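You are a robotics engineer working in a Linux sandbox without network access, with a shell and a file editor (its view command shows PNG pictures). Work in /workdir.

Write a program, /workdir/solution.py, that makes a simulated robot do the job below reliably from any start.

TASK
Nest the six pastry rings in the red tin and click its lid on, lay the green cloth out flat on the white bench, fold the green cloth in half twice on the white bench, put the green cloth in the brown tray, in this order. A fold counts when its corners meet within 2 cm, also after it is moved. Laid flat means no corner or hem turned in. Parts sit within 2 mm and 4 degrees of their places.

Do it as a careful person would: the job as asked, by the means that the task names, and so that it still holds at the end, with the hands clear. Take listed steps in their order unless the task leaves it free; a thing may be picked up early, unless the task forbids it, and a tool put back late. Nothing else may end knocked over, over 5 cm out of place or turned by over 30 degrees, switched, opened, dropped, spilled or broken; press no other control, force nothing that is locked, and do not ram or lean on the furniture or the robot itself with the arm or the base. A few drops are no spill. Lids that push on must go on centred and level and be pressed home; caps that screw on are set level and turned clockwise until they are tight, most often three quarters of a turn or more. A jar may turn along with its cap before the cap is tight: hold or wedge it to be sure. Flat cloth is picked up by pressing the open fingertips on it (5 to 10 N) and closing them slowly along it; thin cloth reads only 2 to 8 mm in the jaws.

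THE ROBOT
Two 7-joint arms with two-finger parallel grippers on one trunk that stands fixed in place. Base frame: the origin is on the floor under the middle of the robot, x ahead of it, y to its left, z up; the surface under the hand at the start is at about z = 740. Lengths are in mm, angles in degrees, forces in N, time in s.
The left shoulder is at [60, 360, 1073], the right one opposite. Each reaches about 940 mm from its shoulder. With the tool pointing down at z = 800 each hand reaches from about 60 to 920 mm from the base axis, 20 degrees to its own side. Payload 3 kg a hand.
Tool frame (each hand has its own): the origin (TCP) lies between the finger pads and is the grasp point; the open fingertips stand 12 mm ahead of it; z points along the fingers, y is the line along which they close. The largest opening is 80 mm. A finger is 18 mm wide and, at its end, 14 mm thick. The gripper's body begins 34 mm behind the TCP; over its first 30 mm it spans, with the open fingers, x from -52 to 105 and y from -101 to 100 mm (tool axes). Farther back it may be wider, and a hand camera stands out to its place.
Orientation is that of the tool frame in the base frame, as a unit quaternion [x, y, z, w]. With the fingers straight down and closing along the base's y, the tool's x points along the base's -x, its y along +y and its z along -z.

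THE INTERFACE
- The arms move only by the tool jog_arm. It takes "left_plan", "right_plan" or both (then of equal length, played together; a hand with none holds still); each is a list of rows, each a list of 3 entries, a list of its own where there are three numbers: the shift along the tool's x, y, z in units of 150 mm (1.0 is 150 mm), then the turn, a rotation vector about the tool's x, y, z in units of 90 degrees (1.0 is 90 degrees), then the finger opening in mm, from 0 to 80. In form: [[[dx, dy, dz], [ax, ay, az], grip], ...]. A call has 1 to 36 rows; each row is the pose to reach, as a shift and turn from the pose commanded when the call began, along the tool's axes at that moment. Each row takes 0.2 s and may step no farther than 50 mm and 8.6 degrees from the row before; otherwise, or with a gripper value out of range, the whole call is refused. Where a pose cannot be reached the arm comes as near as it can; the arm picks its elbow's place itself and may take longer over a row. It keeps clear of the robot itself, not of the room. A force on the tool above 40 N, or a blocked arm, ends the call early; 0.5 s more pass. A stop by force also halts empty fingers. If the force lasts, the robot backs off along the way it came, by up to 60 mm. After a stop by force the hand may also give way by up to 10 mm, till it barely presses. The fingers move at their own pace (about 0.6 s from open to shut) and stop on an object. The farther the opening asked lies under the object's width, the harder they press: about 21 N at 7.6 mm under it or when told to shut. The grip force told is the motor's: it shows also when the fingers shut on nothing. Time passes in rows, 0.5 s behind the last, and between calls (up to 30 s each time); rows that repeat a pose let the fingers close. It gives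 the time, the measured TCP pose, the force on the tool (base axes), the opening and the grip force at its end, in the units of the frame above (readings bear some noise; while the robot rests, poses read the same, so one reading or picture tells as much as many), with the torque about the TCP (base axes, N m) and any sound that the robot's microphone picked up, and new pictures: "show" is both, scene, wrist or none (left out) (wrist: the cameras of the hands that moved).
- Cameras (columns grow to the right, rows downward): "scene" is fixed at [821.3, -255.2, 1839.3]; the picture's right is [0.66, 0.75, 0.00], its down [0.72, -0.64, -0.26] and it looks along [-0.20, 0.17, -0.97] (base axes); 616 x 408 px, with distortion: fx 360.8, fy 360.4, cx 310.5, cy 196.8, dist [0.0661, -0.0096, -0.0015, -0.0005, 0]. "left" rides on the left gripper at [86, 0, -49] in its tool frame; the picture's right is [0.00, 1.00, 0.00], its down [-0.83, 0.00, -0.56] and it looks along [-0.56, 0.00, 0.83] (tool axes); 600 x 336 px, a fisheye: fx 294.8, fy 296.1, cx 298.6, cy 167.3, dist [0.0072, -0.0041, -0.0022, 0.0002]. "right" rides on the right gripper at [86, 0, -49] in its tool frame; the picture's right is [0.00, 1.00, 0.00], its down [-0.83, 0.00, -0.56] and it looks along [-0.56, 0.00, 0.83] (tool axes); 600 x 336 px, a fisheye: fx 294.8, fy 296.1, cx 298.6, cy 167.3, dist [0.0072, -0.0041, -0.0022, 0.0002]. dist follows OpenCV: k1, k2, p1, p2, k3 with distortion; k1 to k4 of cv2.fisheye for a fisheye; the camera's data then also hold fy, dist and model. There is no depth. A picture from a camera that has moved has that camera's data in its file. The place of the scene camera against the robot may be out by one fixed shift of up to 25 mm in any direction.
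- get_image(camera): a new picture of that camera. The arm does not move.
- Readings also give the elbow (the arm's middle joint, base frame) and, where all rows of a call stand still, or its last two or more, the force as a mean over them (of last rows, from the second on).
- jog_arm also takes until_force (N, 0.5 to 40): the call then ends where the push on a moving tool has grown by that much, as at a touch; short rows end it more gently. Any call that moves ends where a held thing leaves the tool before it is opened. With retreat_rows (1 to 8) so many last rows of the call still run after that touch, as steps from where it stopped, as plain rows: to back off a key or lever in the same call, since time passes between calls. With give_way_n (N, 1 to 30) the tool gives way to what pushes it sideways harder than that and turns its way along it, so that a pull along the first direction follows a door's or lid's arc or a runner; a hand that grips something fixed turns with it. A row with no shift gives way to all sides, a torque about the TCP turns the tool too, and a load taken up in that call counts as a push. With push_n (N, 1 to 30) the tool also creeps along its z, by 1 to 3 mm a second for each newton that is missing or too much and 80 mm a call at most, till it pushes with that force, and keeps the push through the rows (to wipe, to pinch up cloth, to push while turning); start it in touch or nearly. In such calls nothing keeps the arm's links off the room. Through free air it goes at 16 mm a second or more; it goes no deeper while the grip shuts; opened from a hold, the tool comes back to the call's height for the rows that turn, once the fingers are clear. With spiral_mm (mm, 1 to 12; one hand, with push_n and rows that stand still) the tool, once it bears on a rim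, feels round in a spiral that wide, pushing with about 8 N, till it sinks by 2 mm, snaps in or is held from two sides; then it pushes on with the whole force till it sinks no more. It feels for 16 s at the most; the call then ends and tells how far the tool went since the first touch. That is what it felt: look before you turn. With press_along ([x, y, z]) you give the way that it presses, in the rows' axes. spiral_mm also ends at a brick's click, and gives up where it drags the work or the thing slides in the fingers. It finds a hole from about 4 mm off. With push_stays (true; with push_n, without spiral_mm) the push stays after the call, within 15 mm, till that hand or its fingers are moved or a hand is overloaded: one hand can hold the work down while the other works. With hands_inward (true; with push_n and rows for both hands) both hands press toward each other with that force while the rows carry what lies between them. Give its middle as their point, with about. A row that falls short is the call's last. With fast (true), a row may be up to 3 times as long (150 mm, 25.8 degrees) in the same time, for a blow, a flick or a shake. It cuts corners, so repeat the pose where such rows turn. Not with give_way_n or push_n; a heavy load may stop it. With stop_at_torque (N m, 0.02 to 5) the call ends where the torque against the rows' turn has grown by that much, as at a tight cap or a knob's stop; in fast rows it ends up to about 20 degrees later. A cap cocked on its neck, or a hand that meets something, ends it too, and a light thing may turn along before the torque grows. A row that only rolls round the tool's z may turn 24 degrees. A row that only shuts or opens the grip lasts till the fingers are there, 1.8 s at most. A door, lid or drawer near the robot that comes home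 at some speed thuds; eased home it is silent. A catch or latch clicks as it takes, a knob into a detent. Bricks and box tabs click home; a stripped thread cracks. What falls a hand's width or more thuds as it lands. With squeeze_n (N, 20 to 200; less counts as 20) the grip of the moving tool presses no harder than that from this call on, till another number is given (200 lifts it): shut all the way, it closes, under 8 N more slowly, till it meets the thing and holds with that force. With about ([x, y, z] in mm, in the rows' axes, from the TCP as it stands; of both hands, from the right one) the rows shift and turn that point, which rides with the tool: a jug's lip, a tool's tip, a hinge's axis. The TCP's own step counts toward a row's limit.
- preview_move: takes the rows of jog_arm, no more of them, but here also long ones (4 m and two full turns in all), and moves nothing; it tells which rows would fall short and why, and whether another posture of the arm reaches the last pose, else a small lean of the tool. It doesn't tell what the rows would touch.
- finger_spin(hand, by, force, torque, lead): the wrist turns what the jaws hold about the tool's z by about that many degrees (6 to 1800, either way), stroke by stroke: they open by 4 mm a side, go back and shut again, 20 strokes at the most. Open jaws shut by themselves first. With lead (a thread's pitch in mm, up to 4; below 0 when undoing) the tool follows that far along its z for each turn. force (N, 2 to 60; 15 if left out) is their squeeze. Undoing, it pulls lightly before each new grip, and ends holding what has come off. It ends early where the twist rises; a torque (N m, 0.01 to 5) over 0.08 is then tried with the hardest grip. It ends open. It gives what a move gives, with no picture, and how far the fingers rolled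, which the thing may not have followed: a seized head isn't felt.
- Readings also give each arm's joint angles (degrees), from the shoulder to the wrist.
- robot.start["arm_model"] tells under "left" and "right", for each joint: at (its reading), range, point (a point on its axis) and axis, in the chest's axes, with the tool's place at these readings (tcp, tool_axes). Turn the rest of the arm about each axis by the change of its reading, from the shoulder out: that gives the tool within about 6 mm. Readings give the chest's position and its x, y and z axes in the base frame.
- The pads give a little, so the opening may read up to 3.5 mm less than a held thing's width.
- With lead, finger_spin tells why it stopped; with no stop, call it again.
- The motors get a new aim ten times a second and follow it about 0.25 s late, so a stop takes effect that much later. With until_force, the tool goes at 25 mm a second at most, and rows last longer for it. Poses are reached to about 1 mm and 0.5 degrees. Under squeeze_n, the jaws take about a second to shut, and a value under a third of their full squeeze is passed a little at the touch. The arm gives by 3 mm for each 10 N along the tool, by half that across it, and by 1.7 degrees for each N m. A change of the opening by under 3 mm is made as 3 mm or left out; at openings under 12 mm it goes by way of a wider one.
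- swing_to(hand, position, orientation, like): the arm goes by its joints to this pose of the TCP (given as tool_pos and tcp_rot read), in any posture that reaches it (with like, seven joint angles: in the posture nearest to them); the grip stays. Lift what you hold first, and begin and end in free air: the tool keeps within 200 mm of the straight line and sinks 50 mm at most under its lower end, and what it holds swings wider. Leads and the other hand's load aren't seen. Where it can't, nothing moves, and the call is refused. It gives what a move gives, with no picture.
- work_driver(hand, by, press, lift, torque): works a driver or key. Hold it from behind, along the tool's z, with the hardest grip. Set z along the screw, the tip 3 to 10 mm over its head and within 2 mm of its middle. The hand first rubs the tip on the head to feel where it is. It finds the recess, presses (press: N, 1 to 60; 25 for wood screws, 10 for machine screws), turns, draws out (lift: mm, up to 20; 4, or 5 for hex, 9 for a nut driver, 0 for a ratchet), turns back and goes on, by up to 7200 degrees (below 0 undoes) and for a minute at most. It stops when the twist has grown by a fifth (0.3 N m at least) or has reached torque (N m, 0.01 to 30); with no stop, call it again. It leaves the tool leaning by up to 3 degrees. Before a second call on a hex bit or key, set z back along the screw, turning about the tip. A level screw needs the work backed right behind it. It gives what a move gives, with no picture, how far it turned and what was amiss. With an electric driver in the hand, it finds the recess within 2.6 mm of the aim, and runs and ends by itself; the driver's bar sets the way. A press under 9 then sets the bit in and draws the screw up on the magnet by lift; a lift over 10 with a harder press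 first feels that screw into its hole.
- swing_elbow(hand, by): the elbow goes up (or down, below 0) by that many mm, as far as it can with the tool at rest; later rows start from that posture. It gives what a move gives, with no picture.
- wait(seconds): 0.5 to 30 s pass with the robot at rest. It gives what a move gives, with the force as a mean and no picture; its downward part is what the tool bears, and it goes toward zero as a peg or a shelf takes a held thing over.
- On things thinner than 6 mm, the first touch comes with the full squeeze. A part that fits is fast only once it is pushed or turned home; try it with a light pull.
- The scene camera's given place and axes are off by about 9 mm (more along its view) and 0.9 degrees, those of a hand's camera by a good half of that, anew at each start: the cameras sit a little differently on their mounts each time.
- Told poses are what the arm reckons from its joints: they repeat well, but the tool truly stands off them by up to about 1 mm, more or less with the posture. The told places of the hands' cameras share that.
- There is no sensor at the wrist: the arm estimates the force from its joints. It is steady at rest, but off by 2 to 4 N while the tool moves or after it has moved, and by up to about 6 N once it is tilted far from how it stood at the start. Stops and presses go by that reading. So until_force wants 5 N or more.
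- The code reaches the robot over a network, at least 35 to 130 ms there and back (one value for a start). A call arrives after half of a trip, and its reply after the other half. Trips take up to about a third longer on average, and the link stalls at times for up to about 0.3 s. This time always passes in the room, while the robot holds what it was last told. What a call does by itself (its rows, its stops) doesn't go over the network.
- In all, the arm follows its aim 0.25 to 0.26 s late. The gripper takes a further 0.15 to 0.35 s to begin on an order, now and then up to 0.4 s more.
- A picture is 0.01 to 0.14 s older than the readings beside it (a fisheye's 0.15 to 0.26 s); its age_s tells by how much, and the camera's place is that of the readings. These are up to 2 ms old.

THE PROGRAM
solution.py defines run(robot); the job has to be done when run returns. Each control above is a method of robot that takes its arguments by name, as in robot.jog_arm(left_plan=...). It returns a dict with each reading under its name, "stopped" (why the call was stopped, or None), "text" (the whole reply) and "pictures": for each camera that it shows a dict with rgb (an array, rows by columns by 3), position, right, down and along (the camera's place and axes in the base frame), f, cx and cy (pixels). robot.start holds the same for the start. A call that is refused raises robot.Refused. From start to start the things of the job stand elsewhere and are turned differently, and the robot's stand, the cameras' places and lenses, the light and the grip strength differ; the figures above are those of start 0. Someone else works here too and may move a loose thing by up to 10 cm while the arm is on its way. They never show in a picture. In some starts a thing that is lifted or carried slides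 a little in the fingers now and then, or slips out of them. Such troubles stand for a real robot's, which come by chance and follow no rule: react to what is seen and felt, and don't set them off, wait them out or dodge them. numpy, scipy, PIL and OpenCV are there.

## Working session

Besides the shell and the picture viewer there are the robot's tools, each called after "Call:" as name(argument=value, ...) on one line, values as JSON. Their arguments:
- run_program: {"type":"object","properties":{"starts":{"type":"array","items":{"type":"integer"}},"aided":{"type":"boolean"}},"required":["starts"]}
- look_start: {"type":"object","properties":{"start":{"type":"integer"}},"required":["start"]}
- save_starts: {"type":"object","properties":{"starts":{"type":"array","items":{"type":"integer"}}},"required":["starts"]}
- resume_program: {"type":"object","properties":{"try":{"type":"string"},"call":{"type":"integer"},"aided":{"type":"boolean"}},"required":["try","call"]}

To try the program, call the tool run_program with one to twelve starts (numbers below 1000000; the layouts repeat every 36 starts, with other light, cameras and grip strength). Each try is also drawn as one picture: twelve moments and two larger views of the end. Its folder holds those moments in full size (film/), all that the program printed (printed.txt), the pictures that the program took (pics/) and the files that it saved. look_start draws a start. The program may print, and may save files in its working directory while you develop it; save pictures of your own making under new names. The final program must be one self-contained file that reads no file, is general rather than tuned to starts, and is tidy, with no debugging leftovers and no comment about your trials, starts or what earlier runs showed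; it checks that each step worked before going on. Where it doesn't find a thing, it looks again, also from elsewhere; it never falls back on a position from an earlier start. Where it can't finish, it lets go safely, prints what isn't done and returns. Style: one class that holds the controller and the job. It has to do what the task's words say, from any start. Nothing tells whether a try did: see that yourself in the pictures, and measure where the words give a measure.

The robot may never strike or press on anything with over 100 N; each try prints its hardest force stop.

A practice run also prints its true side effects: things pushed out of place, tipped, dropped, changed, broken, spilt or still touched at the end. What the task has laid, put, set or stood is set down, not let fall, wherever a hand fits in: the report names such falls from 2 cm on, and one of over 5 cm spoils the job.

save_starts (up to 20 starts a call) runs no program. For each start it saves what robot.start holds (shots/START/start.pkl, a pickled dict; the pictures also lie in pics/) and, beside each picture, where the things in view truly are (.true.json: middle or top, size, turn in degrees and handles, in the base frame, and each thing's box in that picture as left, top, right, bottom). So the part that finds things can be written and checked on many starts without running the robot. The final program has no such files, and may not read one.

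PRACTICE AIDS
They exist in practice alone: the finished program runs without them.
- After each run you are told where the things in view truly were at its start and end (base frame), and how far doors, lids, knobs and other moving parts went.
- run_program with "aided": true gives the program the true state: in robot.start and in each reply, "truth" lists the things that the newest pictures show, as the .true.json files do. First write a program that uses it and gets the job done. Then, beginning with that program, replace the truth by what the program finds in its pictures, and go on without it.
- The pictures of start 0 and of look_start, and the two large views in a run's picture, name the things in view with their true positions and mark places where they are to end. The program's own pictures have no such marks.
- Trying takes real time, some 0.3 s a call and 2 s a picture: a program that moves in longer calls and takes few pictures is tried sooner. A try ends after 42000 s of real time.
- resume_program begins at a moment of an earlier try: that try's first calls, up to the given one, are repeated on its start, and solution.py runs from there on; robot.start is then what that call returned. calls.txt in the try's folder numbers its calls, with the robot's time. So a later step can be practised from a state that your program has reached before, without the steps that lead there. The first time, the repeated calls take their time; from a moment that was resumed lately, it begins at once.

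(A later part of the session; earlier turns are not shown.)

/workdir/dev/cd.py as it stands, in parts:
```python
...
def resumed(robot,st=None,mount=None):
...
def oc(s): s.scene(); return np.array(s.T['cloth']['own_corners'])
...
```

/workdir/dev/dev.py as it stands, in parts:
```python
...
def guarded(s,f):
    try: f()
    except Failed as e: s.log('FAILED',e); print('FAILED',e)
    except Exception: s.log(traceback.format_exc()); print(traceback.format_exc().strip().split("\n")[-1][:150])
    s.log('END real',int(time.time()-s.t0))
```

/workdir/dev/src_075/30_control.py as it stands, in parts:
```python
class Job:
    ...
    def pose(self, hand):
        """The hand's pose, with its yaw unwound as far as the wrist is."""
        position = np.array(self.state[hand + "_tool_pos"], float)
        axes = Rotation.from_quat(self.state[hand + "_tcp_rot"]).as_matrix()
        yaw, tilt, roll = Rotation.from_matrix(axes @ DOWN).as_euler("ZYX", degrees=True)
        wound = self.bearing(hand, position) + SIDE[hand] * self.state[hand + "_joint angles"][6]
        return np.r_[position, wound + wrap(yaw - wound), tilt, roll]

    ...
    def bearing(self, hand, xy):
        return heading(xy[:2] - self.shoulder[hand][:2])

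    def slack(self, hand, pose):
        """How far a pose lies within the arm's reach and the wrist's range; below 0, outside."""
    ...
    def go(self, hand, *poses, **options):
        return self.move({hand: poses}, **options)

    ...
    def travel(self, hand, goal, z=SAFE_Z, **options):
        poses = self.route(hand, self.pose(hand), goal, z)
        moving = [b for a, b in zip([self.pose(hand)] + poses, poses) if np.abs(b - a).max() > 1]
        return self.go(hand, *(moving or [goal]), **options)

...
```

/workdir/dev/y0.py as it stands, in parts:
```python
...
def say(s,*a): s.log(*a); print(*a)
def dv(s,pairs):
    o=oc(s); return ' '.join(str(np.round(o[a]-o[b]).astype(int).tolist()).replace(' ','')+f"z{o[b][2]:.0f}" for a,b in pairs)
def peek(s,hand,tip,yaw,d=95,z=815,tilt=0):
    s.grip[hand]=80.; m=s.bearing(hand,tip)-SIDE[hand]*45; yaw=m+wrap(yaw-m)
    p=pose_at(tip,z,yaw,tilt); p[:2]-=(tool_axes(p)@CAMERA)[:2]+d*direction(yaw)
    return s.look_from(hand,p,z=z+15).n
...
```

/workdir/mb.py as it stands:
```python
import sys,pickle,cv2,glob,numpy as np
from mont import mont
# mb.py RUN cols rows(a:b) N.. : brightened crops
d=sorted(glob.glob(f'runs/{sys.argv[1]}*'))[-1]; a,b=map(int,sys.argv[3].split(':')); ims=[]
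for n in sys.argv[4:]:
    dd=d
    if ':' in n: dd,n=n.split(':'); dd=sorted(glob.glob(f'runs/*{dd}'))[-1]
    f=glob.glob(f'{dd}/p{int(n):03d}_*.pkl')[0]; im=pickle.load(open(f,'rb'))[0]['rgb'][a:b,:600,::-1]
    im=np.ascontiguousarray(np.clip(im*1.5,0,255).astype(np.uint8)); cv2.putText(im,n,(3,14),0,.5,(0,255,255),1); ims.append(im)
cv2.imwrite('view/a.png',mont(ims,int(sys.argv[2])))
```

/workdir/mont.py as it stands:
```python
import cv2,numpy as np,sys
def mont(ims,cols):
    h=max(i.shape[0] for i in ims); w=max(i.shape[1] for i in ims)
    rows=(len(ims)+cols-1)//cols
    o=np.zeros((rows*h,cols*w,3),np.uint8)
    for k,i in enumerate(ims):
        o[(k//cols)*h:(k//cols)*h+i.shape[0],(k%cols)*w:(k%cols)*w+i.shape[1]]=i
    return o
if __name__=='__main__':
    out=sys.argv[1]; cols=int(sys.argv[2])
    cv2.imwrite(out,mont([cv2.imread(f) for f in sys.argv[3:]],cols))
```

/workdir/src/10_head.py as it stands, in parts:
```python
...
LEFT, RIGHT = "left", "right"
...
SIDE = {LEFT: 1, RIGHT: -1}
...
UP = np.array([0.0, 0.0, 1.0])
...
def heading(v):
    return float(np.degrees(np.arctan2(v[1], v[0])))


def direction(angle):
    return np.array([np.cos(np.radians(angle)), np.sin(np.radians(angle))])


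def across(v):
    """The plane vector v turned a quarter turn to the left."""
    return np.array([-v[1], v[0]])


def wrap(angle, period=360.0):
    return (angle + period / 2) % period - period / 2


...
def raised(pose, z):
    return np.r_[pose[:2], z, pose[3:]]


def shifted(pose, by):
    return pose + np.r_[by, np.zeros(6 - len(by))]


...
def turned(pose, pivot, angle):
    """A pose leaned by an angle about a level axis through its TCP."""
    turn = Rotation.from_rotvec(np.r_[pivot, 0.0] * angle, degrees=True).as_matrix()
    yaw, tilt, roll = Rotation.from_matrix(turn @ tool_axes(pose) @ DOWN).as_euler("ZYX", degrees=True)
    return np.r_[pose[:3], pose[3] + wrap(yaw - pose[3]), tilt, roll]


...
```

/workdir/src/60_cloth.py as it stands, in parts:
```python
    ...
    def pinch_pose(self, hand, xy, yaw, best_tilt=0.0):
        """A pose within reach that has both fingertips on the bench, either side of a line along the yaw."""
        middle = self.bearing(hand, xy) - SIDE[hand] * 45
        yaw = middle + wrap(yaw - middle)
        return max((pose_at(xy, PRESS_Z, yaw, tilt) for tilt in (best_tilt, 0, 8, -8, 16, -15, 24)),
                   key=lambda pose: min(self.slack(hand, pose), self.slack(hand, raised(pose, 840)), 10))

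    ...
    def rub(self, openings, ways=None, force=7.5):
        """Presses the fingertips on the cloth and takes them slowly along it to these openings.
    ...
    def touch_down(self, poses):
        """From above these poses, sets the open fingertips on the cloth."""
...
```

```bash
cd /workdir && cat src/60_cloth.py
```

```text
    # ------------------------------------------------------------ seeing the cloth

    def cloth_outline(self, shots):
        """The cloth's outline in some pictures, and the points at which their view cuts it off."""
        mask, seen = colour_map(shots, "cloth")
        mask[:, int(to_cells([0, self.left_edge - 15])[0]):] = 0
        points = border(mask)
        if points is None:
            return None, []
        clear = cv2.erode(seen.astype(np.uint8), disc(9)).astype(np.float32)
        return points, points[sample(clear, to_cells(points)) < 0.5]

    def see_cloth(self, height=450.0):
        """The whole outline of the cloth as it lies, with the hands off it."""
        spots = [self.cloth] + [self.work + [dx, dy] for dy in (0, -350, 300) for dx in (-100, 150)]
        for xy in spots:
            shots = []
            for _ in range(4):
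                hand = RIGHT if xy[1] < 130 else LEFT
                self.park(OTHER[hand])
                self.grip[hand] = 80.0
                shots.append(self.look_from(hand, self.view_pose(hand, xy, height)))
                points, cut = self.cloth_outline(shots)
                if points is None:
                    break
                self.cloth = points.mean(axis=0)
                if not len(cut) or len(shots) == 4:
                    return points
                xy = (self.cloth + nearest(cut, cut.mean(axis=0))) / 2
        raise Failed("the cloth is not found")

    def is_free(self, xy):
        """Whether fingers can press here: on the bench, clear of the tin and of the tray's rim."""
        return (xy[0] > self.near_edge + 10 and abs(depth_in(self.tray.corners, xy)) > 28
                and np.linalg.norm(xy - self.places["tin"][:2]) > 90)

    # ------------------------------------------------------------ handling the cloth

    def lean(self, hand, pose):
        """This pose, leaning no more than the arm's reach calls for."""
        pivot = across(direction(self.bearing(hand, pose)))
        poses = [turned(pose, pivot, -angle) for angle in (0, 8, 16, 24, 32, 40, -10, -20)]
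        return max((pose for pose in poses if pose is poses[0] or underside(pose) > BENCH_Z + 14),
                   key=lambda pose: min(self.slack(hand, pose), 18))

    def pinch_pose(self, hand, xy, yaw, best_tilt=0.0):
        """A pose within reach that has both fingertips on the bench, either side of a line along the yaw."""
        middle = self.bearing(hand, xy) - SIDE[hand] * 45
        yaw = middle + wrap(yaw - middle)
        return max((pose_at(xy, PRESS_Z, yaw, tilt) for tilt in (best_tilt, 0, 8, -8, 16, -15, 24)),
                   key=lambda pose: min(self.slack(hand, pose), self.slack(hand, raised(pose, 840)), 10))

    def corner_pose(self, hand, corner, depth=CORNER_DEPTH):
        return self.pinch_pose(hand, corner.tip + depth * corner.inward, heading(corner.inward))

    def can_pinch(self, hand, corner):
        pose = self.corner_pose(hand, corner)
        return self.is_free(pose[:2]) and self.slack(hand, pose) > 3

    def pair_poses(self, pair):
        poses = {}
        for hand, toe in ((LEFT, pair.left_toe), (RIGHT, pair.right_toe)):
            xy = np.array(pair[:2]) + SIDE[hand] * pair.span / 2 * direction(pair.line)
            pose = pose_at(xy, pair.z, pair.line - 90 - SIDE[hand] * toe, splay(pair.span))
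            poses[hand] = turned(pose, direction(pair.line), pair.pitch)
        return poses

    def as_held(self, like):
        """A pair like this one, but placed where the hands are."""
        left, right = self.pose(LEFT)[:3], self.pose(RIGHT)[:3]
        return Pair(*(left + right) / 2, heading(left - right), np.linalg.norm((left - right)[:2]), *like[5:])

    def rub(self, openings, ways=None, force=7.5):
        """Presses the fingertips on the cloth and takes them slowly along it to these openings.

        Given a level direction for each, the hands follow it by half of what their fingers close,
        so that the rest of the cloth stays where it is.
        """
        def plan(hand):
            now = min(self.gap(hand), 80)
            gaps = [self.grip[hand]] * 3 + [*np.linspace(now, openings[hand], count)] + [openings[hand]] * 2
            way = np.r_[ways[hand] if ways else (0, 0), 0] @ tool_axes(self.pose(hand)) / 300
            return [[(way * (max(now, 4) - max(before, 4))).tolist(), [0, 0, 0], float(gap)]
                    for before, gap in zip([now] * 4 + gaps[3:], gaps)]

        count = 2 + int(max(abs(self.gap(hand) - openings[hand]) for hand in openings) / (4 if ways else 9))
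        for push in ({"push_n": force}, {}, {}):        # fingers that jam on the bench go on without the push
            self.jog({hand: plan(hand) for hand in openings}, **push)
            if not self.state["stopped"]:
                break
            self.grip.update({hand: min(self.gap(hand), 80) for hand in openings})
        self.grip.update(openings)

    def touch_down(self, poses):
        """From above these poses, sets the open fingertips on the cloth."""
        def descend(height, **options):
            return self.move({hand: [raised(pose, PRESS_Z + height)] for hand, pose in poses.items()}, **options)

        if not descend(34, speed=150, dwell=2):
            raise Failed("the hands did not get to the cloth")
        if descend(12, until_force=8):
            descend(-4, speed=10, until_force=5)

    def pinch(self, poses, ways=None):
        self.touch_down(poses)
        self.rub({hand: 0.0 for hand in poses}, ways, 10.0 if ways else 7.5)
        if not all(LEAST_GAP < self.gap(hand) < 25 for hand in poses):
            self.move({hand: [shifted(self.pose(hand), 6 * UP)] for hand in poses}, speed=40)
            self.fingers(poses, 20, 40, 40)
            self.lift_hands(poses)
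            raise Failed("a pinch missed the cloth")

    def pinch_corner(self, hand, corner, clear=840.0):
        """Pinches a corner, if need be farther in and wider."""
        for depth, opening in ((CORNER_DEPTH, CORNER_OPENING), (42, 60.0), (56, 76.0)):
            pose = self.corner_pose(hand, corner, depth)
            self.grip[hand] = opening
            self.travel(hand, raised(pose, clear), z=clear)
            with suppress(Failed):
                return self.pinch({hand: pose})
        raise Failed("a pinch missed the cloth")

    def hover(self, poses, points, openings):
        """Takes both hands above these poses, checks that the cloth still has this outline, and gives their pictures."""
        apart = 70 * unit((poses[LEFT] - poses[RIGHT])[:2])
        for hand in sorted(HANDS, key=lambda hand: SIDE[hand] * self.pose(hand)[1]):
            self.grip[hand] = openings[hand]
            self.travel(hand, self.lean(hand, raised(shifted(poses[hand], SIDE[hand] * apart), 880)))
        self.move({hand: [raised(pose, 840)] for hand, pose in poses.items()}, dwell=2)
        shots = {hand: self.shoot(hand) for hand in HANDS}
        if any(has_moved(shot, points) for shot in shots.values()):
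            raise Failed("the cloth has been moved")
        return shots

    def lift_hands(self, hands, by=70.0):
        self.move({hand: [self.lean(hand, shifted(self.pose(hand), by * UP))] for hand in hands}, speed=120)

    def holding(self):
        """The hands that hold cloth."""
        return [hand for hand in HANDS if self.grip[hand] < 5 and self.gap(hand) > LEAST_GAP]

    def check_hold(self, hands, arrived=True):
        if set(hands) - set(self.holding()):
            raise Failed("the cloth slipped")
        if not arrived:
            raise Failed("the hands were held up")

    def move_pair(self, *pairs, **options):
        """Takes both hands through some pairs of poses; tells whether they got there."""
        stations = [self.as_held(pairs[0])]
        for pair in pairs:
            count = 1 + int(abs(pair.line - stations[-1].line) / 12)
            stations += [Pair(*row) for row in np.linspace(stations[-1], pair, count + 1)[1:]]
        poses = [self.pair_poses(station) for station in stations[1:]]
        return self.move({hand: [self.lean(hand, pose[hand]) for pose in poses] for hand in HANDS}, **options)

    def carry_cloth(self, *pairs, stops=False, **options):
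        self.check_hold(HANDS, self.move_pair(*pairs, **options) or stops)

    def stretch(self, pair):
        """Goes to a pair's place and takes the hands apart, to its span or until the cloth is taut; gives the span."""
        self.carry_cloth(pair._replace(span=min(self.as_held(pair).span, pair.span - 20) - 15), dwell=2)
        self.carry_cloth(pair, speed=14, until_force=5, stops=True)
        return self.as_held(pair).span - (15 if self.state["stopped"] else 0)

    def swing(self, pairs):
        """Takes both hands quickly through these pairs of poses, one a row."""
        poses = [self.pair_poses(pair) for pair in pairs]
        self.jog({hand: self.rows(hand, [self.lean(hand, pose[hand]) for pose in poses]) for hand in HANDS}, fast=True)
        self.check_hold(HANDS, not self.state["stopped"])

    def lay(self, end, way, hang):
        """Shakes out what hangs this far from both hands and lays it down, going forward (1) or back (-1) to the end.

        It is set swinging first and lands aslant, so that curled corners trail and are not tucked under.
        """
        def at(strides, drop=0.0):
            return ahead(end, way * (strides * STRIDE - hang - 32), BENCH_Z + hang + 32 - drop)

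        self.carry_cloth(at(2, -50), speed=180)
        self.swing([at(2.5, -85), at(1.5, -5)] * 3 + [at(2)] * 6)
        self.swing([at(strides) for strides in (1, 0, 0, 1, 2, 2, 1, 0)]
                   + [at(1, 22), at(2, 108), at(3, 194), at(4, hang - 50)])
        self.carry_cloth(ahead(end, -way * 30, BENCH_Z + 45), ahead(end, 0, PRESS_Z + 10), speed=120, dwell=1)
        self.cloth = np.array(ahead(end, -way * hang / 2, 0)[:2])

    def smooth_corners(self, under=0.0, stroke=14.0):
        """Lets go of two corners, with so much cloth under them, and strokes them outward."""
        poses = {hand: shifted(self.pinch_pose(hand, self.pose(hand)[:2], self.pose(hand)[3]), (1 + under) * UP)
                 for hand in HANDS}
        self.move({hand: [shifted(pose, 6 * UP), pose] for hand, pose in poses.items()}, speed=20)
        self.fingers(HANDS, 16, 32, 48, 48)
        self.move({hand: [shifted(pose, -stroke * direction(pose[3]))] for hand, pose in poses.items()}, speed=30)
        self.lift_hands(HANDS)

    def put_down(self):
        """Lowers whatever cloth the hands hold onto the work place, and frees them."""
        hands = self.holding()
        empty = [hand for hand in HANDS if hand not in hands]
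        if empty:
            self.fingers(empty, 40)
        if len(hands) == 1:
            self.park(empty[0])
        if hands:
            poses = {hand: self.pose(hand) for hand in hands}
            shift = self.work - np.mean([pose[:2] for pose in poses.values()], axis=0)
            top = max(900, *(pose[2] for pose in poses.values()))
            self.move({hand: [self.lean(hand, pose_at(pose[:2] + by, z, pose[3]))
                              for by, z in ((0, top), (shift, top), (shift, 790))] for hand, pose in poses.items()})
            self.fingers(hands, 40, 40)
            self.cloth = self.work
        low = [hand for hand in HANDS if self.pose(hand)[2] < SAFE_Z]
        if low:
            self.lift_hands(low, 90)

    # ------------------------------------------------------------ spreading the cloth

    def trail(self, hand, length):
        """Hangs the cloth from a hand and lays its lower end out on the bench; gives where that should be."""
        side, middle = SIDE[hand], np.array([min(self.work[0], 580), np.clip(self.work[1], -35, 35)])

        def at(offset, height):
            return self.lean(hand, pose_at(middle + [0, side * offset], BENCH_Z + height, -side * 80))

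        here = self.pose(hand)
        self.check_hold([hand], self.go(hand, self.lean(hand, raised(here, max(here[2], 860))),
                                        at(-150, length + 20), dwell=4))
        self.check_hold([hand], self.go(hand, at(20, length - 130), at(0.93 * length - 150, 0.31 * length)))
        return middle - [0, side * 70]

    def take_tail(self, hand):
        """The other hand trails the cloth; this one pinches its free end, which is a corner."""
        length, away = DIAGONAL, np.array([0.0, SIDE[hand]])
        for _ in range(3):
            self.park(hand)
            expected = self.trail(OTHER[hand], length)
            self.grip[hand] = 80.0
            points = self.cloth_outline([self.look_from(hand, self.view_pose(hand, expected, 330))])[0]
            short = 300 if points is None else expected @ away - (points @ away).max()
            if short < 150:
                break
            length -= 0.7 * short
        else:
            raise Failed("the end of the cloth is not found")
        tip = points[np.argmax(points @ away)]
        ends = [corner for corner in find_corners(points) if (tip - corner.tip) @ away < 25
                and corner.inward @ away < -0.3] or [SimpleNamespace(tip=tip, inward=-away, flaw=0)]
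        self.pinch_corner(hand, min(ends, key=lambda corner: corner.flaw - corner.tip @ away / 2))

    def take_anywhere(self, points, attempt):
        """Pinches the cloth at what looks most like a corner, on later attempts elsewhere."""
        middle = points.mean(axis=0)
        spots = sorted(find_corners(points), key=lambda corner: 4 * corner.flaw - np.linalg.norm(corner.tip - middle))[:3]
        spots += [SimpleNamespace(tip=xy - [CORNER_DEPTH, 0], inward=direction(0))
                  for xy in (middle, *(points[::40] + middle) / 2) if depth_in(points, xy) > 20]
        options = [(hand, spot) for spot in spots for hand in [RIGHT if spot.tip[1] < 40 else LEFT]
                   if self.can_pinch(hand, spot)]
        if not options:
            raise Failed("the cloth is out of reach")
        hand, spot = options[attempt % len(options)]
        self.park(OTHER[hand])
        self.pinch_corner(hand, spot, clear=860)

    def hand_over(self, hand):
        """Both hands hold the cloth; the other one lets go, close by this one."""
        other, here = OTHER[hand], self.pose(hand)
        beside = pose_at(here[:2] - [0, SIDE[hand] * 300], here[2] + 90, self.pose(other)[3])
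        self.go(other, self.lean(other, beside))
        self.fingers([other], 20, 40, 40)
        self.lift_hands([other])

    def lay_by_diagonal(self, at_corner):
        """From the hold of one hand, finds two opposite corners and lays the cloth down folded between them."""
        end = Pair(self.work[0] - 150, self.work[1], 0.0, 90.0, DIAGONAL - 42)
        for turn in range(int(at_corner), 5):
            hand = OTHER[self.holding()[0]]
            self.take_tail(hand)
            if turn:
                span = self.stretch(end._replace(x=self.work[0] + 40, z=BENCH_Z + 380))
                if span > LENGTH - 10 * turn:
                    self.lay(end._replace(span=span), -1, 305)
                    return self.smooth_corners()
            self.hand_over(hand)
            self.check_hold([hand])
        raise Failed("the cloth is tangled")

    def choose_edge(self, points, ways):
        """The long edge to take next, or None, given the ways of those taken before.

        Corners straighten while they hang free, so the edge with the better ones is taken, but not over and over.
        Of a cloth folded along its diagonal, it is the edge whose hem is seen to run on over the other layer.
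        """
        share, edges = area(points) / (LENGTH * BREADTH), []
        if share > 0.64:
            edges = sorted(open_edges(points), key=lambda edge: edge.flaw + sum(
                weight * (way == edge.way) for weight, way in zip((18, 40), ways[::-1])))
        elif share > 0.38:
            edges = crossing_edges(points)
            if edges:
                spot = edges[0].notch + 30 * np.mean([edge.onward for edge in edges], axis=0)
                hand = RIGHT if spot[1] < 60 else LEFT
                self.park(OTHER[hand])
                shots = [self.look_from(hand, self.view_pose(hand, spot, 170, yaw)) for yaw in (0, -SIDE[hand] * 165)]
                seams = [sum(seam_contrast(shot, edge.notch + 10 * edge.onward, edge.onward) for shot in shots)
                         for edge in edges]
                edges = [edges[np.argmax(seams)]] if len(edges) > 1 or seams[0] > 0.06 else []
        return next((edge for edge in edges if abs(edge.line - 90) < 58
                     and all(self.can_pinch(hand, edge.corners[hand]) for hand in HANDS)), None)

    def lay_by_edge(self, edge, points):
        """Hangs the cloth from the corners of a long edge and lays it out, the same side up."""
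        self.hover({hand: self.corner_pose(hand, edge.corners[hand]) for hand in HANDS}, points,
                   dict.fromkeys(HANDS, CORNER_OPENING))
        for hand in sorted(HANDS, key=lambda hand: edge.corners[hand].flaw):
            self.pinch_corner(hand, edge.corners[hand])
        self.lift_hands(HANDS, 90)
        hang, toe = BREADTH - 42, 90 + 45 * edge.way
        end = Pair(self.work[0] + edge.way * (BREADTH / 2 - INSET), self.work[1], 0.0, 90.0, LENGTH - 58, toe, toe)
        span = self.stretch(end._replace(x=self.work[0] - edge.way * 50, z=BENCH_Z + hang + 80))
        self.lay(end._replace(span=span), edge.way, hang)
        self.smooth_corners()

    def spread(self):
        """Works on the cloth until it lies flat; gives its outline."""
        ways, mishaps = [], 0
        for _ in range(24):
            try:
                at_corner = len(self.holding()) == 1
                if not at_corner:
                    points = self.see_cloth()
                    if lies_flat(points) and abs(fit_rectangle(points).axis) > 65:
                        return points
                    edge = self.choose_edge(points, ways) if len(ways) < 8 else None
                    if edge is not None:
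                        ways.append(edge.way)
                        self.lay_by_edge(edge, points)
                        continue
                    self.take_anywhere(points, mishaps)
                ways = []
                self.lay_by_diagonal(at_corner)
            except Failed:
                mishaps += 1
                if len(self.holding()) != 1 or mishaps % 3 == 0:
                    self.put_down()
        raise Failed("the cloth does not come to lie flat")
```

```bash
cd /workdir && cat dev/cd.py dev/y0.py dev/y4.py dev/f1.py; python3 mb.py 080 2 40:336 9 11
```

```text
def own(s):
    c=s.T.get('cloth')
    if not c: return ''
    o=np.array(c['own_corners']); d=np.linalg.norm(o[:,None]-o,axis=2); n=np.sort(d,axis=1)
    return f"own {[[int(round(v)) for v in p] for p in o]} nn {n[:,1].max():.0f} all {d.max():.0f} open {c['lies_open']} top {c['top_z']:.0f}".replace(', ',',')
def mapimg(s,shot,points=None):
    rgb=pickle.load(open(f'p{shot.n:03d}_{shot.hand}.pkl','rb'))[0]['rgb']
    im=map_of(shot,np.ascontiguousarray(rgb[...,::-1]))
    if points is not None:
        for c in find_corners(points): cv2.circle(im,tuple(int(v) for v in to_cells(c.tip)),4,(0,255,255),1)
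    for p in (s.T.get('cloth') or {}).get('own_corners',[]): cv2.drawMarker(im,tuple(int(v) for v in to_cells(p)),(0,0,255),cv2.MARKER_CROSS,5,1)
    cv2.imwrite(f'm{shot.n:03d}.jpg',im[:400,130:650][::-1,::-1])
_shoot=Dev.shoot
def shoot(s,hand):
    s.last=_shoot(s,hand); return s.last
Dev.shoot=shoot
def rs(r): return f"mid {r.middle} ax {r.axis:.0f} L {r.lengths} B {r.breadths} rough {r.rough:.0f} blunt {r.blunt:.0f}"
def see_show(s,a,r):
    r=r[0]
    mapimg(s,s.last,r)
    if r is None: return 'none'
    return f"area {area(r)/1e3:.0f} "+' '.join(f"({c.tip[0]:.0f},{c.tip[1]:.0f} a{c.angle:.0f} b{c.blunt:.0f})" for c in find_corners(r))+'\n      '+rs(fit_rectangle(r))+'\n      '+own(s)
traced('cloth_outline',see_show)
def G(s): return f"gaps {s.gap(LEFT)} {s.gap(RIGHT)}"
def F(s,h): return np.array(s.state[h+'_contact_force'])
_jog=Dev.jog
def jog(s,plans,**o):
    _jog(s,plans,**o)
    if 'push_n' in o and 'press_along' not in o and list(plans.values())[0][-1][2]==0: s.log('pinch',*[f"{x} {s.pose(x)} Fz {F(s,x)[2]:.0f} gap {s.gap(x)}" for x in plans])
Dev.jog=jog
traced('stretch',lambda s,a,r:f"{r:.0f} {G(s)} F {F(s,LEFT)} {F(s,RIGHT)}")
traced('trail',lambda s,a,r:f"{a[1]:.0f} gap {s.gap(a[0])}")
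traced('lay',lambda s,a,r:f"{G(s)} {s.pose(LEFT)} {s.pose(RIGHT)}")
traced('slide_tin',lambda s,a,r:f"{s.places['tin']}")
traced('find_tray',lambda s,a,r:rs(s.tray)+f" true {s.T.get('brown tray',{}).get('centre')}")
traced('make_room',lambda s,a,r:f"work {s.work} near {s.near_edge:.0f} left {s.left_edge:.0f}")
traced('choose_edge',lambda s,a,r:'none' if r is None else f"{r.corners[LEFT].tip} {r.corners[RIGHT].tip} way {r.way} flaw {r.flaw:.0f}")
for _n in ('put_down','lay_by_diagonal','lay_by_edge','take_anywhere','fold_first','fold_second','stow','slide_tray','spread'): traced(_n)
_seam=seam_contrast
def seam_contrast(shot,start,along):
    r=_seam(shot,start,along); log(f'   seam p{shot.n} {start} {heading(along):.0f} {r:.3f}'); return r
MOUNTS={27:([4.58,-3.06,6.69,.52,-.66,.04,.32],[-2.85,-2.75,8.06,-.21,.23,-.01,.33]),11:([.93,1.96,-12.39,-.07,.4,-.62,.09],[4.05,3.38,.16,-.43,.86,.04,.12])}
def resumed(robot,st=None,mount=None):
    s=Dev(robot); s.scene()
    s.mount={h:np.array(m,float) for h,m in zip(HANDS,mount or MOUNTS[st])}
    for h in HANDS: s.grip[h]=80. if s.gap(h)>12 else 0.
    b=s.T['white bench']['top']; s.near_edge=b[0]-340; s.left_edge=b[1]+610
    t=s.T.get('tin') or s.T['lid']; s.places={'tin':np.r_[t['centre'][:2],BENCH_Z]}; s.places['lid']=s.places['tin']; s.nested=[*RINGS,'lid']
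    c=np.array(s.T['brown tray']['centre'][:2] if 'brown tray' in s.T else s.T['shift tray']['top'][:2]); s.tray_home=(np.array([b[0]-140,b[1]-400.]),0.)
    s.tray=SimpleNamespace(middle=c,axis=0.,corners=c+np.array([[-160,-125],[160,-125],[160,125],[-160,125.]]))
    s.work=np.array([max(s.near_edge+190,600),max(b[1]+70,20)],float); s.cloth=np.array(s.T['cloth']['centre'][:2])
    return s
_carry=Job.move_pair
def move_pair(s,*a,**k):
    r=_carry(s,*a,**k)
    if getattr(s,'verbose',0): s.scene(); s.log('  carry',np.array(a[-1][:5]),G(s),own(s))
    return r
Job.move_pair=move_pair
def J(s): return ' '.join(str([int(q) for q in s.state[h+'_joint angles']]).replace(' ','') for h in HANDS)
_cn=corner_near
def corner_near(shot,xy,way,reach,z=BENCH_Z+2):
    s=Dev.me
    try: r=_cn(shot,xy,way,reach,z)
    except Failed: mapimg(s,shot); log(f'   corner p{shot.n} {shot.hand} NOT FOUND near {xy}'); raise
    c=r; r=c.tip
    o=np.array((s.T.get('cloth') or {}).get('own_corners',[[0,0,0]])); o=o[np.argsort(np.linalg.norm(o[:,:2]-r,axis=1)+(o[:,2]>765)*99)]
    mapimg(s,shot); log(f'   corner p{shot.n} {shot.hand} {r} moved {r-xy} true-seen {o[0,:2]-r} z{o[0,2]:.0f} a{c.angle:.0f}'); return c
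_init=Dev.__init__
def init(s,robot): _init(s,robot); Dev.me=s; s.stroke=8.; s.peel=12.; s.k1=(29.,54.); s.scoop_pitch=11.
Dev.__init__=init
def rel(s,line):
    o=oc(s); f=direction(line-90); l=direction(line); d=np.linalg.norm(o[:,None]-o,axis=2)
    return f"(v,u,z) {[[round((q-o[0])[:2]@f),round((q-o[0])[:2]@l),round(q[2])] for q in o]} nn {np.sort(d,axis=1)[:,1].max():.0f} all {d.max():.0f}".replace(', ',',')
def side_views(s,xy,yaws,hand=LEFT):
    s.grip[hand]=80.
    for yaw in yaws:
        p=pose_at(np.array(xy)-25*direction(yaw),795,yaw); s.look_from(hand,p,z=800)
def oc(s): s.scene(); return np.array(s.T['cloth']['own_corners'])
def dbg(s):
    if getattr(s,'verbose',0): s.scene(); s.log('  at',s.pose(LEFT),s.pose(RIGHT),G(s),own(s))
    if getattr(s,'verbose',0)>1 and s.pose(LEFT)[2]<800: s.shoot(LEFT); s.shoot(RIGHT)
Job.dbg=dbg
_pinch=Job.pinch
def pinch(s,poses,ways=None):
    _pinch(s,poses,ways); s.dbg()
Job.pinch=pinch
def spread_rows(s,hand,openings,pitches,now_pitch,fw,pin):
    here=s.pose(hand); g0=max(s.gap(hand),4); out=[]
    for g,p in zip(openings,pitches):
        q=shifted(turned(here,across(fw),p-now_pitch),pin*fw*(max(g,4)-g0)/2)
        r=s.rows(hand,[q])[0]; r[2]=float(g); out.append(r)
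    return out

_see=Job.see_cloth
def see_cloth(s,*a,**k):
    if s.state['clock']>getattr(s,'limit',1500): raise RuntimeError('dev time limit')
    return _see(s,*a,**k)
Job.see_cloth=see_cloth
MOUNTS[10]=[[-2.2, -0.43, -7.26, 0.24, -0.1, -0.14, 0.26], [3.31, -0.51, 7.36, 0.13, 0.21, -0.07, 0.35]]
def shake(s,hands,offsets):
    s.jog({h:s.rows(h,[shifted(s.pose(h),np.array(o,float)) for o in offsets]) for h in hands},fast=True)

_swing=Job.swing
def swing(s,pairs):
    t=s.state['clock']; _swing(s,pairs); s.log('swing',f"{s.state['clock']-t-.6:.1f} of {len(pairs)*.2:.1f}",G(s))
Job.swing=swing
def at_point(xyz,yaw,tilt,local=(0,0,8.)):
    p=pose_at(xyz,xyz[2],yaw,tilt); p[:3]-=tool_axes(p)@np.array(local); return p
def corners4(s):
    o=oc(s); k=lambda d:int(np.argmax(o[:,:2]@np.array(d)))
    return o,dict(FL=k([1,1]),FR=k([1,-1]),NL=k([-1,1]),NR=k([-1,-1]))
def say(s,*a): s.log(*a); print(*a)
def dv(s,pairs):
    o=oc(s); return ' '.join(str(np.round(o[a]-o[b]).astype(int).tolist()).replace(' ','')+f"z{o[b][2]:.0f}" for a,b in pairs)
def peek(s,hand,tip,yaw,d=95,z=815,tilt=0):
    s.grip[hand]=80.; m=s.bearing(hand,tip)-SIDE[hand]*45; yaw=m+wrap(yaw-m)
    p=pose_at(tip,z,yaw,tilt); p[:2]-=(tool_axes(p)@CAMERA)[:2]+d*direction(yaw)
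    return s.look_from(hand,p,z=z+15).n
def plough(s,tips,ways,h,start=80,end=-15,opening=8.,speed=50):
    def P(hand,d,z): 
        m=s.bearing(hand,tips[hand])-SIDE[hand]*45
        return pose_at(tips[hand]+d*ways[hand],z,m+wrap(heading(ways[hand])-m))
    for hand in tips: s.grip[hand]=opening; s.travel(hand,P(hand,start,820),z=830)
    s.move({x:[P(x,start,PRESS_Z+h)] for x in tips},speed=100,dwell=1)
    s.move({x:[P(x,end,PRESS_Z+h)] for x in tips},speed=speed,dwell=1)
    s.lift_hands(list(tips))
def stand_up(s,hand,tip,d,pre,fin,h,depth=34.,opening=46.,carry=0.):
    m=s.bearing(hand,tip)-SIDE[hand]*45; yaw=m+wrap(heading(d)-m); g=tip+depth*d
    p0=at_point(np.r_[g-(9*d if pre else 0)*.5,BENCH_Z],yaw,pre,(9 if pre else 0,0,12))
    s.grip[hand]=opening; s.travel(hand,raised(p0,830),z=840); s.pinch({hand:p0})
    here=s.pose(hand); A=tool_axes(here); e=here[:3]+A@[9,0,12]; e[2]=BENCH_Z+3
    path=[at_point(e,yaw,0,(9,0,12))]; e=e+np.r_[18*d,0]
    path+=[at_point(e+np.r_[carry*d,h]*k*k,yaw,fin*k,(-9,0,12)) for k in (.33,.66,1)]
    ok=s.go(hand,*path,speed=60,dwell=1); g=s.gap(hand); o=oc(s); held=o[np.argmin(np.linalg.norm(o[:,:2]-tip,axis=1))]
    s.fingers([hand],16,30,30); here=s.pose(hand)
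    s.go(hand,shifted(here,-45*tool_axes(here)[:,2]),pose_at(here[:2]+45*d,850,yaw),speed=100)
    o=oc(s); now=o[np.argmin(np.linalg.norm(o[:,:2]-tip,axis=1))]
    f=lambda q:[round((q[:2]-tip)@d),round((q[:2]-tip)@across(d)),round(q[2]-BENCH_Z)]
    say(s,hand,ok,g,'held',f(held),'now',f(now))
def frame(s,k1,k0):
    o=oc(s); a,b=o[k1,:2],o[k0,:2]; u=unit(b-a); v=across(u); c=np.array(s.T['cloth']['centre'][:2]); v=v*np.sign((c-a)@v)
    return (a+b)/2,u,v
def uvz(s,M,u,v): return str([[round((q[:2]-M)@u),round((q[:2]-M)@v),round(q[2]-BENCH_Z)] for q in oc(s)]).replace(' ','')
def exp(s):
    o=oc(s); hand=LEFT; base=min((0,3),key=lambda k:o[k,2]); M,u,v=frame(s,1,base); say(s,M,u,v,uvz(s,M,u,v))
    d=unit(u+v); tip=o[1,:2]; s.park(RIGHT)
    p=s.pinch_pose(hand,tip+46*d,heading(d)); s.grip[hand]=80.; s.travel(hand,raised(p,830),z=840)
    s.pinch({hand:p},{hand:d}); say(s,G(s),uvz(s,M,u,v))
    M=M+(oc(s)[base,:2]-o[base,:2]); turn=wrap(heading(v-u)-heading(d)); lean=np.sign(turn)
    def P(a,b,z,k,r=0): return at_point(np.r_[M+a*u+b*v,BENCH_Z+z],p[3]+turn*k,0,(0,0,12))+[0,0,0,0,0,r]
    s.go(hand,P(-60,50,55,.2),P(0,40,98,.5),speed=100,dwell=1); say(s,G(s),uvz(s,M,u,v))
    s.go(hand,P(60,25,62,.8),P(105,12,24,1),P(114,8,8,1),speed=80,dwell=2); say(s,G(s),uvz(s,M,u,v)); n1=s.shoot(hand).n
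    s.fingers([hand],15,30,45,45); s.lift_hands([hand]); say(s,uvz(s,M,u,v))
    n2=peek(s,hand,M+150*u,heading(v-u),d=110,z=830); s.see_cloth(); say(s,n1,n2,s.n)
def run(robot):
    s=resumed(robot,27); guarded(s,lambda:exp(s))
def corner_views(s,tag,hand,tip,yaw0,views):
    s.park(OTHER[hand]); s.grip[hand]=80.; ns=[]
    for dy,tilt,z,d in views:
        yaw=yaw0+dy; m=s.bearing(hand,tip)-SIDE[hand]*45; yaw=m+wrap(yaw-m)
        p=pose_at(tip,z,yaw,tilt); p[:2]-=(tool_axes(p)@CAMERA)[:2]+d*direction(yaw)
        if s.slack(hand,p)<5: ns.append(0); continue
        ns.append(s.look_from(hand,p,z=805).n)
    s.go(hand,s.lean(hand,raised(s.pose(hand),860)))
    s.log('VIEWS',tag,hand,ns,tip,round(yaw0))
def rel2(s,line):
    o=oc(s); f=direction(line-90); l=direction(line); d=np.linalg.norm(o[:,None]-o,axis=2)
    k=[[round((q-o[0])[:2]@f),round((q-o[0])[:2]@l),round(q[2])] for q in o]
    return f"{k} nn {np.sort(d,axis=1)[:,1].max():.0f} all {d.max():.0f} top {s.T['cloth']['top_z']:.0f}".replace(', ',',')
def mark(s,*a):
    s.log('MARK',*a); print(f"[{s.state['clock']:.0f}]",*a)
V1=[(0,-15,795,85),(0,25,815,10)]
V2=[(0,-15,797,85),(45,-15,797,85),(-45,-15,797,85),(0,25,815,10)]
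def attempt(s):
    pts=s.spread(); s.scene(); mark(s,'flat',own(s))
    s.verbose=1; s.fold_first(pts); s.verbose=0
    pts=s.see_cloth(); mark(s,'fold1',rel2(s,45))
    tips,line=rear_corners(pts,45)
    for h in HANDS: corner_views(s,'f1'+h[0],LEFT,tips[h],heading(inward(line,h)),V1)
    o=oc(s); d=np.linalg.norm(o[:,None]-o,axis=2)
    if np.sort(d,axis=1)[:,1].max()>30: raise Failed('fold 1 is off')
    pts=s.see_cloth(); s.verbose=1; s.fold_second(pts); s.verbose=0
    pts=s.see_cloth(); mark(s,'fold2',rel2(s,90))
    tips,line=rear_corners(pts,90)
    corner_views(s,'f2',LEFT,tips[LEFT],heading(inward(line,LEFT)),V2)
    return pts
def finish(s,pts):
    far=np.sort(pts[:,0])[-40:].mean()
    s.slide_tray(np.array([far+155,fit_rectangle(pts).middle[1]]),90)
    s.stow(s.see_cloth()); mark(s,'stowed',rel2(s,90))
    s.slide_tray(*s.tray_home); s.slide_tin(s.tin_home); mark(s,'home',rel2(s,0))
def exp(s):
    s.limit=980
    s.fill_tin(); s.tin_home=s.places['tin'][:2]; s.log('MOUNT',[np.round(s.mount[h],2).tolist() for h in HANDS]); s.make_room()
    for _ in range(2):
        try: pts=attempt(s); break
        except Failed as e: s.verbose=0; mark(s,'failed',e); s.put_down()
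    else: return
    finish(s,pts)
def run(robot):
    s=Dev(robot); guarded(s,lambda:exp(s))
```

View /workdir/view/a.png

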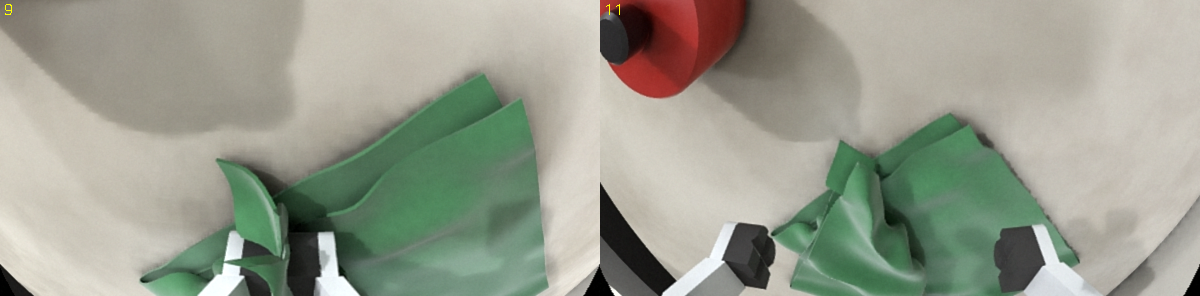

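```bash
cd /workdir && cat runs/080*/log.txt | cut -c1-260 | tail -30; ls runs/080*/; cat mv.py mb.py
```

```text
[777s p4] [542. 269.] [0.7 0.7] [ 0.7 -0.7] [[177,0,2],[-177,0,1],[-166,12,7],[179,9,12]]
[791s p4] pinch left [508.3 140.9 755.9   3.1  -0.3  -0.6] Fz 8 gap 3.7
[791s p5] gaps 3.7 47.7 [[166,-5,2],[-151,43,1],[-147,49,25],[171,4,7]]
[794s p7] gaps 3.5 47.7 [[181,2,2],[-13,6,86],[-13,11,117],[186,10,8]]
[797s p8] gaps 3.5 47.7 [[193,3,2],[123,-26,1],[127,-20,32],[198,11,9]]
[801s p10] [[193,3,2],[137,-26,1],[148,-18,21],[198,12,9]]
[807s p12] cloth_outline area 53 (533,183 a93 b2) (841,242 a83 b5) (675,405 a95 b7) (607,380 a93 b7) (542,289 a102 b1)
      mid [667.4 249.4] ax -37 L [225.2 260.4] B [203.2 264. ] rough 41 blunt 54
      own [[662,406,742],[603,384,741],[616,386,761],[672,404,749]] nn 24 all 72 open 0.31 top 779
[807s p12] 9 11 12
[807s p12] END real 111
calls.txt
film
film.png
log.txt
m012.jpg
p001_scene.pkl
p002_scene.pkl
p003_scene.pkl
p004_scene.pkl
p005_scene.pkl
p006_scene.pkl
p007_scene.pkl
p008_scene.pkl
p009_left.pkl
p010_scene.pkl
p011_left.pkl
p012_left.pkl
pics
printed.txt
solution.py
import sys,glob,cv2,pickle,numpy as np
from mont import mont
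# mv.py RUN cols items : N = picture, mN = map
d=sorted(glob.glob(f'runs/{sys.argv[1]}*'))[-1]; ims=[]
for n in sys.argv[3:]:
    dd=d
    if ':' in n: dd,n=n.split(':'); dd=sorted(glob.glob(f'runs/*{dd}'))[-1]
    if n[0]=='m': im=cv2.imread(f'{dd}/m{int(n[1:]):03d}.jpg')[30:340,20:520]
    else:
        f=glob.glob(f'{dd}/p{int(n):03d}_*.pkl')[0]; im=np.ascontiguousarray(pickle.load(open(f,'rb'))[0]['rgb'][...,::-1])
        im=cv2.resize(im[10:345,120:560],(407,310)) if 'scene' in f else cv2.resize(im,(500,280),interpolation=cv2.INTER_AREA)
    im=np.ascontiguousarray(im); cv2.putText(im,n,(3,14),0,.5,(0,255,255),1); ims.append(im)
cv2.imwrite('view/a.png',mont(ims,int(sys.argv[2])))
import sys,pickle,cv2,glob,numpy as np
from mont import mont
# mb.py RUN cols rows(a:b) N.. : brightened crops
d=sorted(glob.glob(f'runs/{sys.argv[1]}*'))[-1]; a,b=map(int,sys.argv[3].split(':')); ims=[]
for n in sys.argv[4:]:
    dd=d
    if ':' in n: dd,n=n.split(':'); dd=sorted(glob.glob(f'runs/*{dd}'))[-1]
    f=glob.glob(f'{dd}/p{int(n):03d}_*.pkl')[0]; im=pickle.load(open(f,'rb'))[0]['rgb'][a:b,:600,::-1]
    im=np.ascontiguousarray(np.clip(im*1.5,0,255).astype(np.uint8)); cv2.putText(im,n,(3,14),0,.5,(0,255,255),1); ims.append(im)
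cv2.imwrite('view/a.png',mont(ims,int(sys.argv[2])))
```

```bash
cd /workdir && cat dev/y1.py dev/y2.py dev/dev.py; cat runs/077*/printed.txt; cut -c1-150 runs/077*/calls.txt | tail -42
```

```text
def flip_path(s,hand,g0,g1,yaw0,yaw1,t0,t1,h):
    half=np.linalg.norm(g1-g0)/2; f=unit(g1-g0); out=[]
    for run,z,k in ((0.12,0.16,.05),(0.5,0.52,.25),(0.9,0.88,.45),(1.15,0.88,.6),(1.5,0.6,.85)):
        out.append(at_point(np.r_[g0+f*half*run,BENCH_Z+4+max(half*z,h if run>1 else 0)],yaw0+(yaw1-yaw0)*k,t0+(t1-t0)*k))
    out.append(at_point(np.r_[g1-f*0.55*h,BENCH_Z+4+h],yaw1,t1))
    return out
def exp(s):
    o,c=corners4(s); far={LEFT:c['FL'],RIGHT:c['FR']}; near={LEFT:c['NL'],RIGHT:c['NR']}; prs=[(far[h],near[h]) for h in HANDS]
    pre={LEFT:-18,RIGHT:0}; fin={LEFT:(18,42),RIGHT:(0,42)}
    d0={h:direction(180+SIDE[h]*45) for h in HANDS}; d1={h:direction(-SIDE[h]*45) for h in HANDS}
    g0={h:o[far[h],:2]+34*d0[h] for h in HANDS}; g1={h:o[near[h],:2]+34*d1[h] for h in HANDS}
    poses={h:pose_at(g0[h]-d0[h]*pre[h]*.4,PRESS_Z,-SIDE[h]*135,pre[h]) for h in HANDS}
    for h in HANDS: s.grip[h]=46.; s.travel(h,raised(poses[h],830),z=850)
    s.pinch(poses); say(s,G(s))
    ok=s.move({h:flip_path(s,h,g0[h],g1[h]+[0,-SIDE[h]*2],-SIDE[h]*135,-SIDE[h]*200,pre[h],*fin[h]) for h in HANDS},speed=110,dwell=2)
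    say(s,ok,'held',dv(s,prs),G(s),J(s),s.pose(LEFT),s.pose(RIGHT))
    s.fingers(HANDS,20,40,40); say(s,'open',dv(s,prs))
    s.move({h:[shifted(s.pose(h),[-25,0,20]),np.r_[s.pose(h)[:2]+[-20,0],860,s.pose(h)[3]+SIDE[h]*30,0,0]] for h in HANDS},speed=100)
    say(s,'free',dv(s,prs)); o=oc(s); tips={h:o[near[h],:2] for h in HANDS}
    say(s,[peek(s,h,tips[h]+25*d1[h],-SIDE[h]*110) for h in HANDS])
    plough(s,tips,d1,9); say(s,'ploughed',dv(s,prs))
    say(s,[peek(s,h,tips[h]+25*d1[h],-SIDE[h]*110) for h in HANDS])
def run(robot):
    s=resumed(robot,27); guarded(s,lambda:exp(s))
def exp(s):
    o=oc(s); prs=[(3,2),(0,1)]; tips={LEFT:o[2,:2]+[0,-22],RIGHT:o[1,:2]+[0,22]}
    say(s,'start',dv(s,prs),o[2],o[1])
    ways={h:direction(0) for h in HANDS}
    plough(s,tips,ways,7,start=100,end=-45,opening=20.); say(s,'ploughed',dv(s,prs),oc(s)[[2,1]].ravel())
    say(s,[peek(s,h,tips[h]+[20,0],-SIDE[h]*110) for h in HANDS])
def run(robot):
    s=resumed(robot,27); guarded(s,lambda:exp(s))


import pickle, time, traceback
np.set_printoptions(precision=1, suppress=True, linewidth=220)
def log(*a):
    with open('log.txt','a') as f: print(*a,file=f)
def tname(n): return n.replace(' pastry ring','').replace('red tin lid','lid').replace('red tin','tin').replace('green cloth','cloth')
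class Dev(Job):
    n=0
    def __init__(s,robot):
        super().__init__(robot); s.T={}; s.see(robot.start); s.t0=time.time()
    def see(s,r):
        for t in r.get('truth') or []: s.T[tname(t['name'])]=t
    def log(s,*a): log(f"[{s.state['clock']:.0f}s p{s.n}]",*a)
    def jog(s,plans,**o):
        super().jog(plans,**o)
        for l in s.state['text'].split('\n'):
            if not l.startswith(('left_','right_','chest','clock','left joints allow','right joints allow','stops so far')) and 'as much as was asked' not in l: s.log('  !',l[:200])
    def shoot(s,hand):
        real=s.robot.get_image; box={}
        class P:
            def get_image(_,camera):
                box['r']=real(camera=camera); return box['r']
        rob=s.robot; s.robot=P()
        try: shot=super().shoot(hand)
        finally: s.robot=rob
        s.n+=1; s.see(box['r']); shot.n=s.n
        pickle.dump((box['r']['pictures'][hand],box['r'].get('truth'),dict(hand=hand,pose=shot.pose,gap=s.gap(hand),tint=s.tint[hand],mount=s.mount[hand])),open(f'p{s.n:03d}_{hand}.pkl','wb'))
        return shot
    def scene(s):
        r=s.robot.get_image(camera='scene'); s.n+=1; s.see(r)
        pickle.dump((r['pictures']['scene'],r.get('truth'),{}),open(f'p{s.n:03d}_scene.pkl','wb'))
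def traced(name,show=lambda s,a,r:''):
    f=getattr(Job,name)
    def g(s,*a,**k):
        try: r=f(s,*a,**k)
        except Failed as e:
            s.log(name,'FAILED',e); raise
        s.log(name,*[x for x in a if isinstance(x,str)],show(s,a,r)); return r
    setattr(Dev,name,g)
def guarded(s,f):
    try: f()
    except Failed as e: s.log('FAILED',e); print('FAILED',e)
    except Exception: s.log(traceback.format_exc()); print(traceback.format_exc().strip().split("\n")[-1][:150])
    s.log('END real',int(time.time()-s.t0))
gaps 2.0 2.4
True held [39,-31,64]z745 [55,53,35]z747 gaps 1.8 2.4 [9,19,-4,160,-20,-18,-174] [-22,27,41,142,-49,24,-136] [ 458.6  279.2  790.1 -200.4   17.9    0.3] [ 456.9 -153.8  789.8  199.7   -0.     0.2]
open [54,-12,15]z745 [42,7,16]z741
free [54,-12,15]z745 [42,7,16]z741
[7, 8]
ploughed [30,-2,16]z743 [22,0,13]z741
[10, 11]
373 678.9 s jog_arm
374 681.7 s jog_arm
375 683.3 s jog_arm
376 685.7 s jog_arm
377 691.4 s jog_arm
378 692.6 s jog_arm
379 695.2 s jog_arm
380 696.5 s jog_arm
381 697.7 s jog_arm
382 700.1 s jog_arm
383 703.3 s jog_arm
384 703.4 s get_image
385 703.6 s get_image
386 703.8 s get_image
387 703.9 s get_image
388 708.4 s jog_arm
389 712.8 s jog_arm
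390 714.3 s jog_arm
391 715.7 s jog_arm
392 717.7 s jog_arm
393 721.5 s jog_arm
394 726.5 s jog_arm
395 726.7 s get_image
396 729.0 s jog_arm
397 729.1 s get_image
398 731.2 s jog_arm
399 731.4 s get_image
400 731.5 s get_image
401 734.5 s jog_arm
402 734.7 s get_image
403 737.8 s jog_arm
404 737.9 s get_image
405 740.8 s jog_arm
406 743.6 s jog_arm
407 745.0 s jog_arm
408 747.9 s jog_arm
409 749.1 s jog_arm
410 749.2 s get_image
411 752.5 s jog_arm
412 752.6 s get_image
413 755.9 s jog_arm
414 756.0 s get_image
```

```bash
cd /workdir
cat > dev/z0.py <<'E'
def iron_pose(s,hand,xy,way,lift):
    m=s.bearing(hand,xy)-SIDE[hand]*45
    p=max((s.pinch_pose(hand,xy,heading(way)+k) for k in (90,-90)),key=lambda p:(min(s.slack(hand,p),10),-abs(wrap(p[3]-m))))
    return turned(p,across(way),-lift)
def iron(s,hand,xy,way,lift=3.,force=8.,more=0.,to=80.):
    p=iron_pose(s,hand,xy,way,lift); s.grip[hand]=0.
    s.travel(hand,raised(p,800),z=805); s.touch_down({hand:p})
    s.rub({hand:to},{hand:-way},force)
    here=s.pose(hand)
    if more: s.go(hand,shifted(here,4*UP),shifted(here,np.r_[more*way,4]),speed=50)
    s.go(hand,shifted(s.pose(hand),45*UP),speed=120)
E
cat > dev/z1.py <<'E'
def exp(s):
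    o=oc(s); prs=[(3,2),(0,1)]; say(s,'start',dv(s,prs),o[2],o[1]); way=direction(180)
    for hand,k,lift in ((LEFT,3,3.),(RIGHT,0,1.)):
        for n in range(2):
            o=oc(s); xy=o[k,:2]+[27,-SIDE[hand]*14] if n==0 else xy+[-35,0]
            iron(s,hand,xy,way,lift); say(s,hand,n,dv(s,prs),oc(s)[[2,1],:2].ravel())
        say(s,peek(s,hand,xy+[-30,0],-SIDE[hand]*110))
def run(robot):
    s=resumed(robot,27); guarded(s,lambda:exp(s))
E
./build.sh dev/cd.py dev/y0.py dev/z0.py dev/z1.py && cat build.sh
```

```text
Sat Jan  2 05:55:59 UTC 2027
#!/bin/bash
cd /workdir
if [ -n "$1" ]; then cat src/[1-8]*.py dev/dev.py "$@" > solution.py; else cat src/*.py > solution.py; fi
python3 -m py_compile solution.py && date
```

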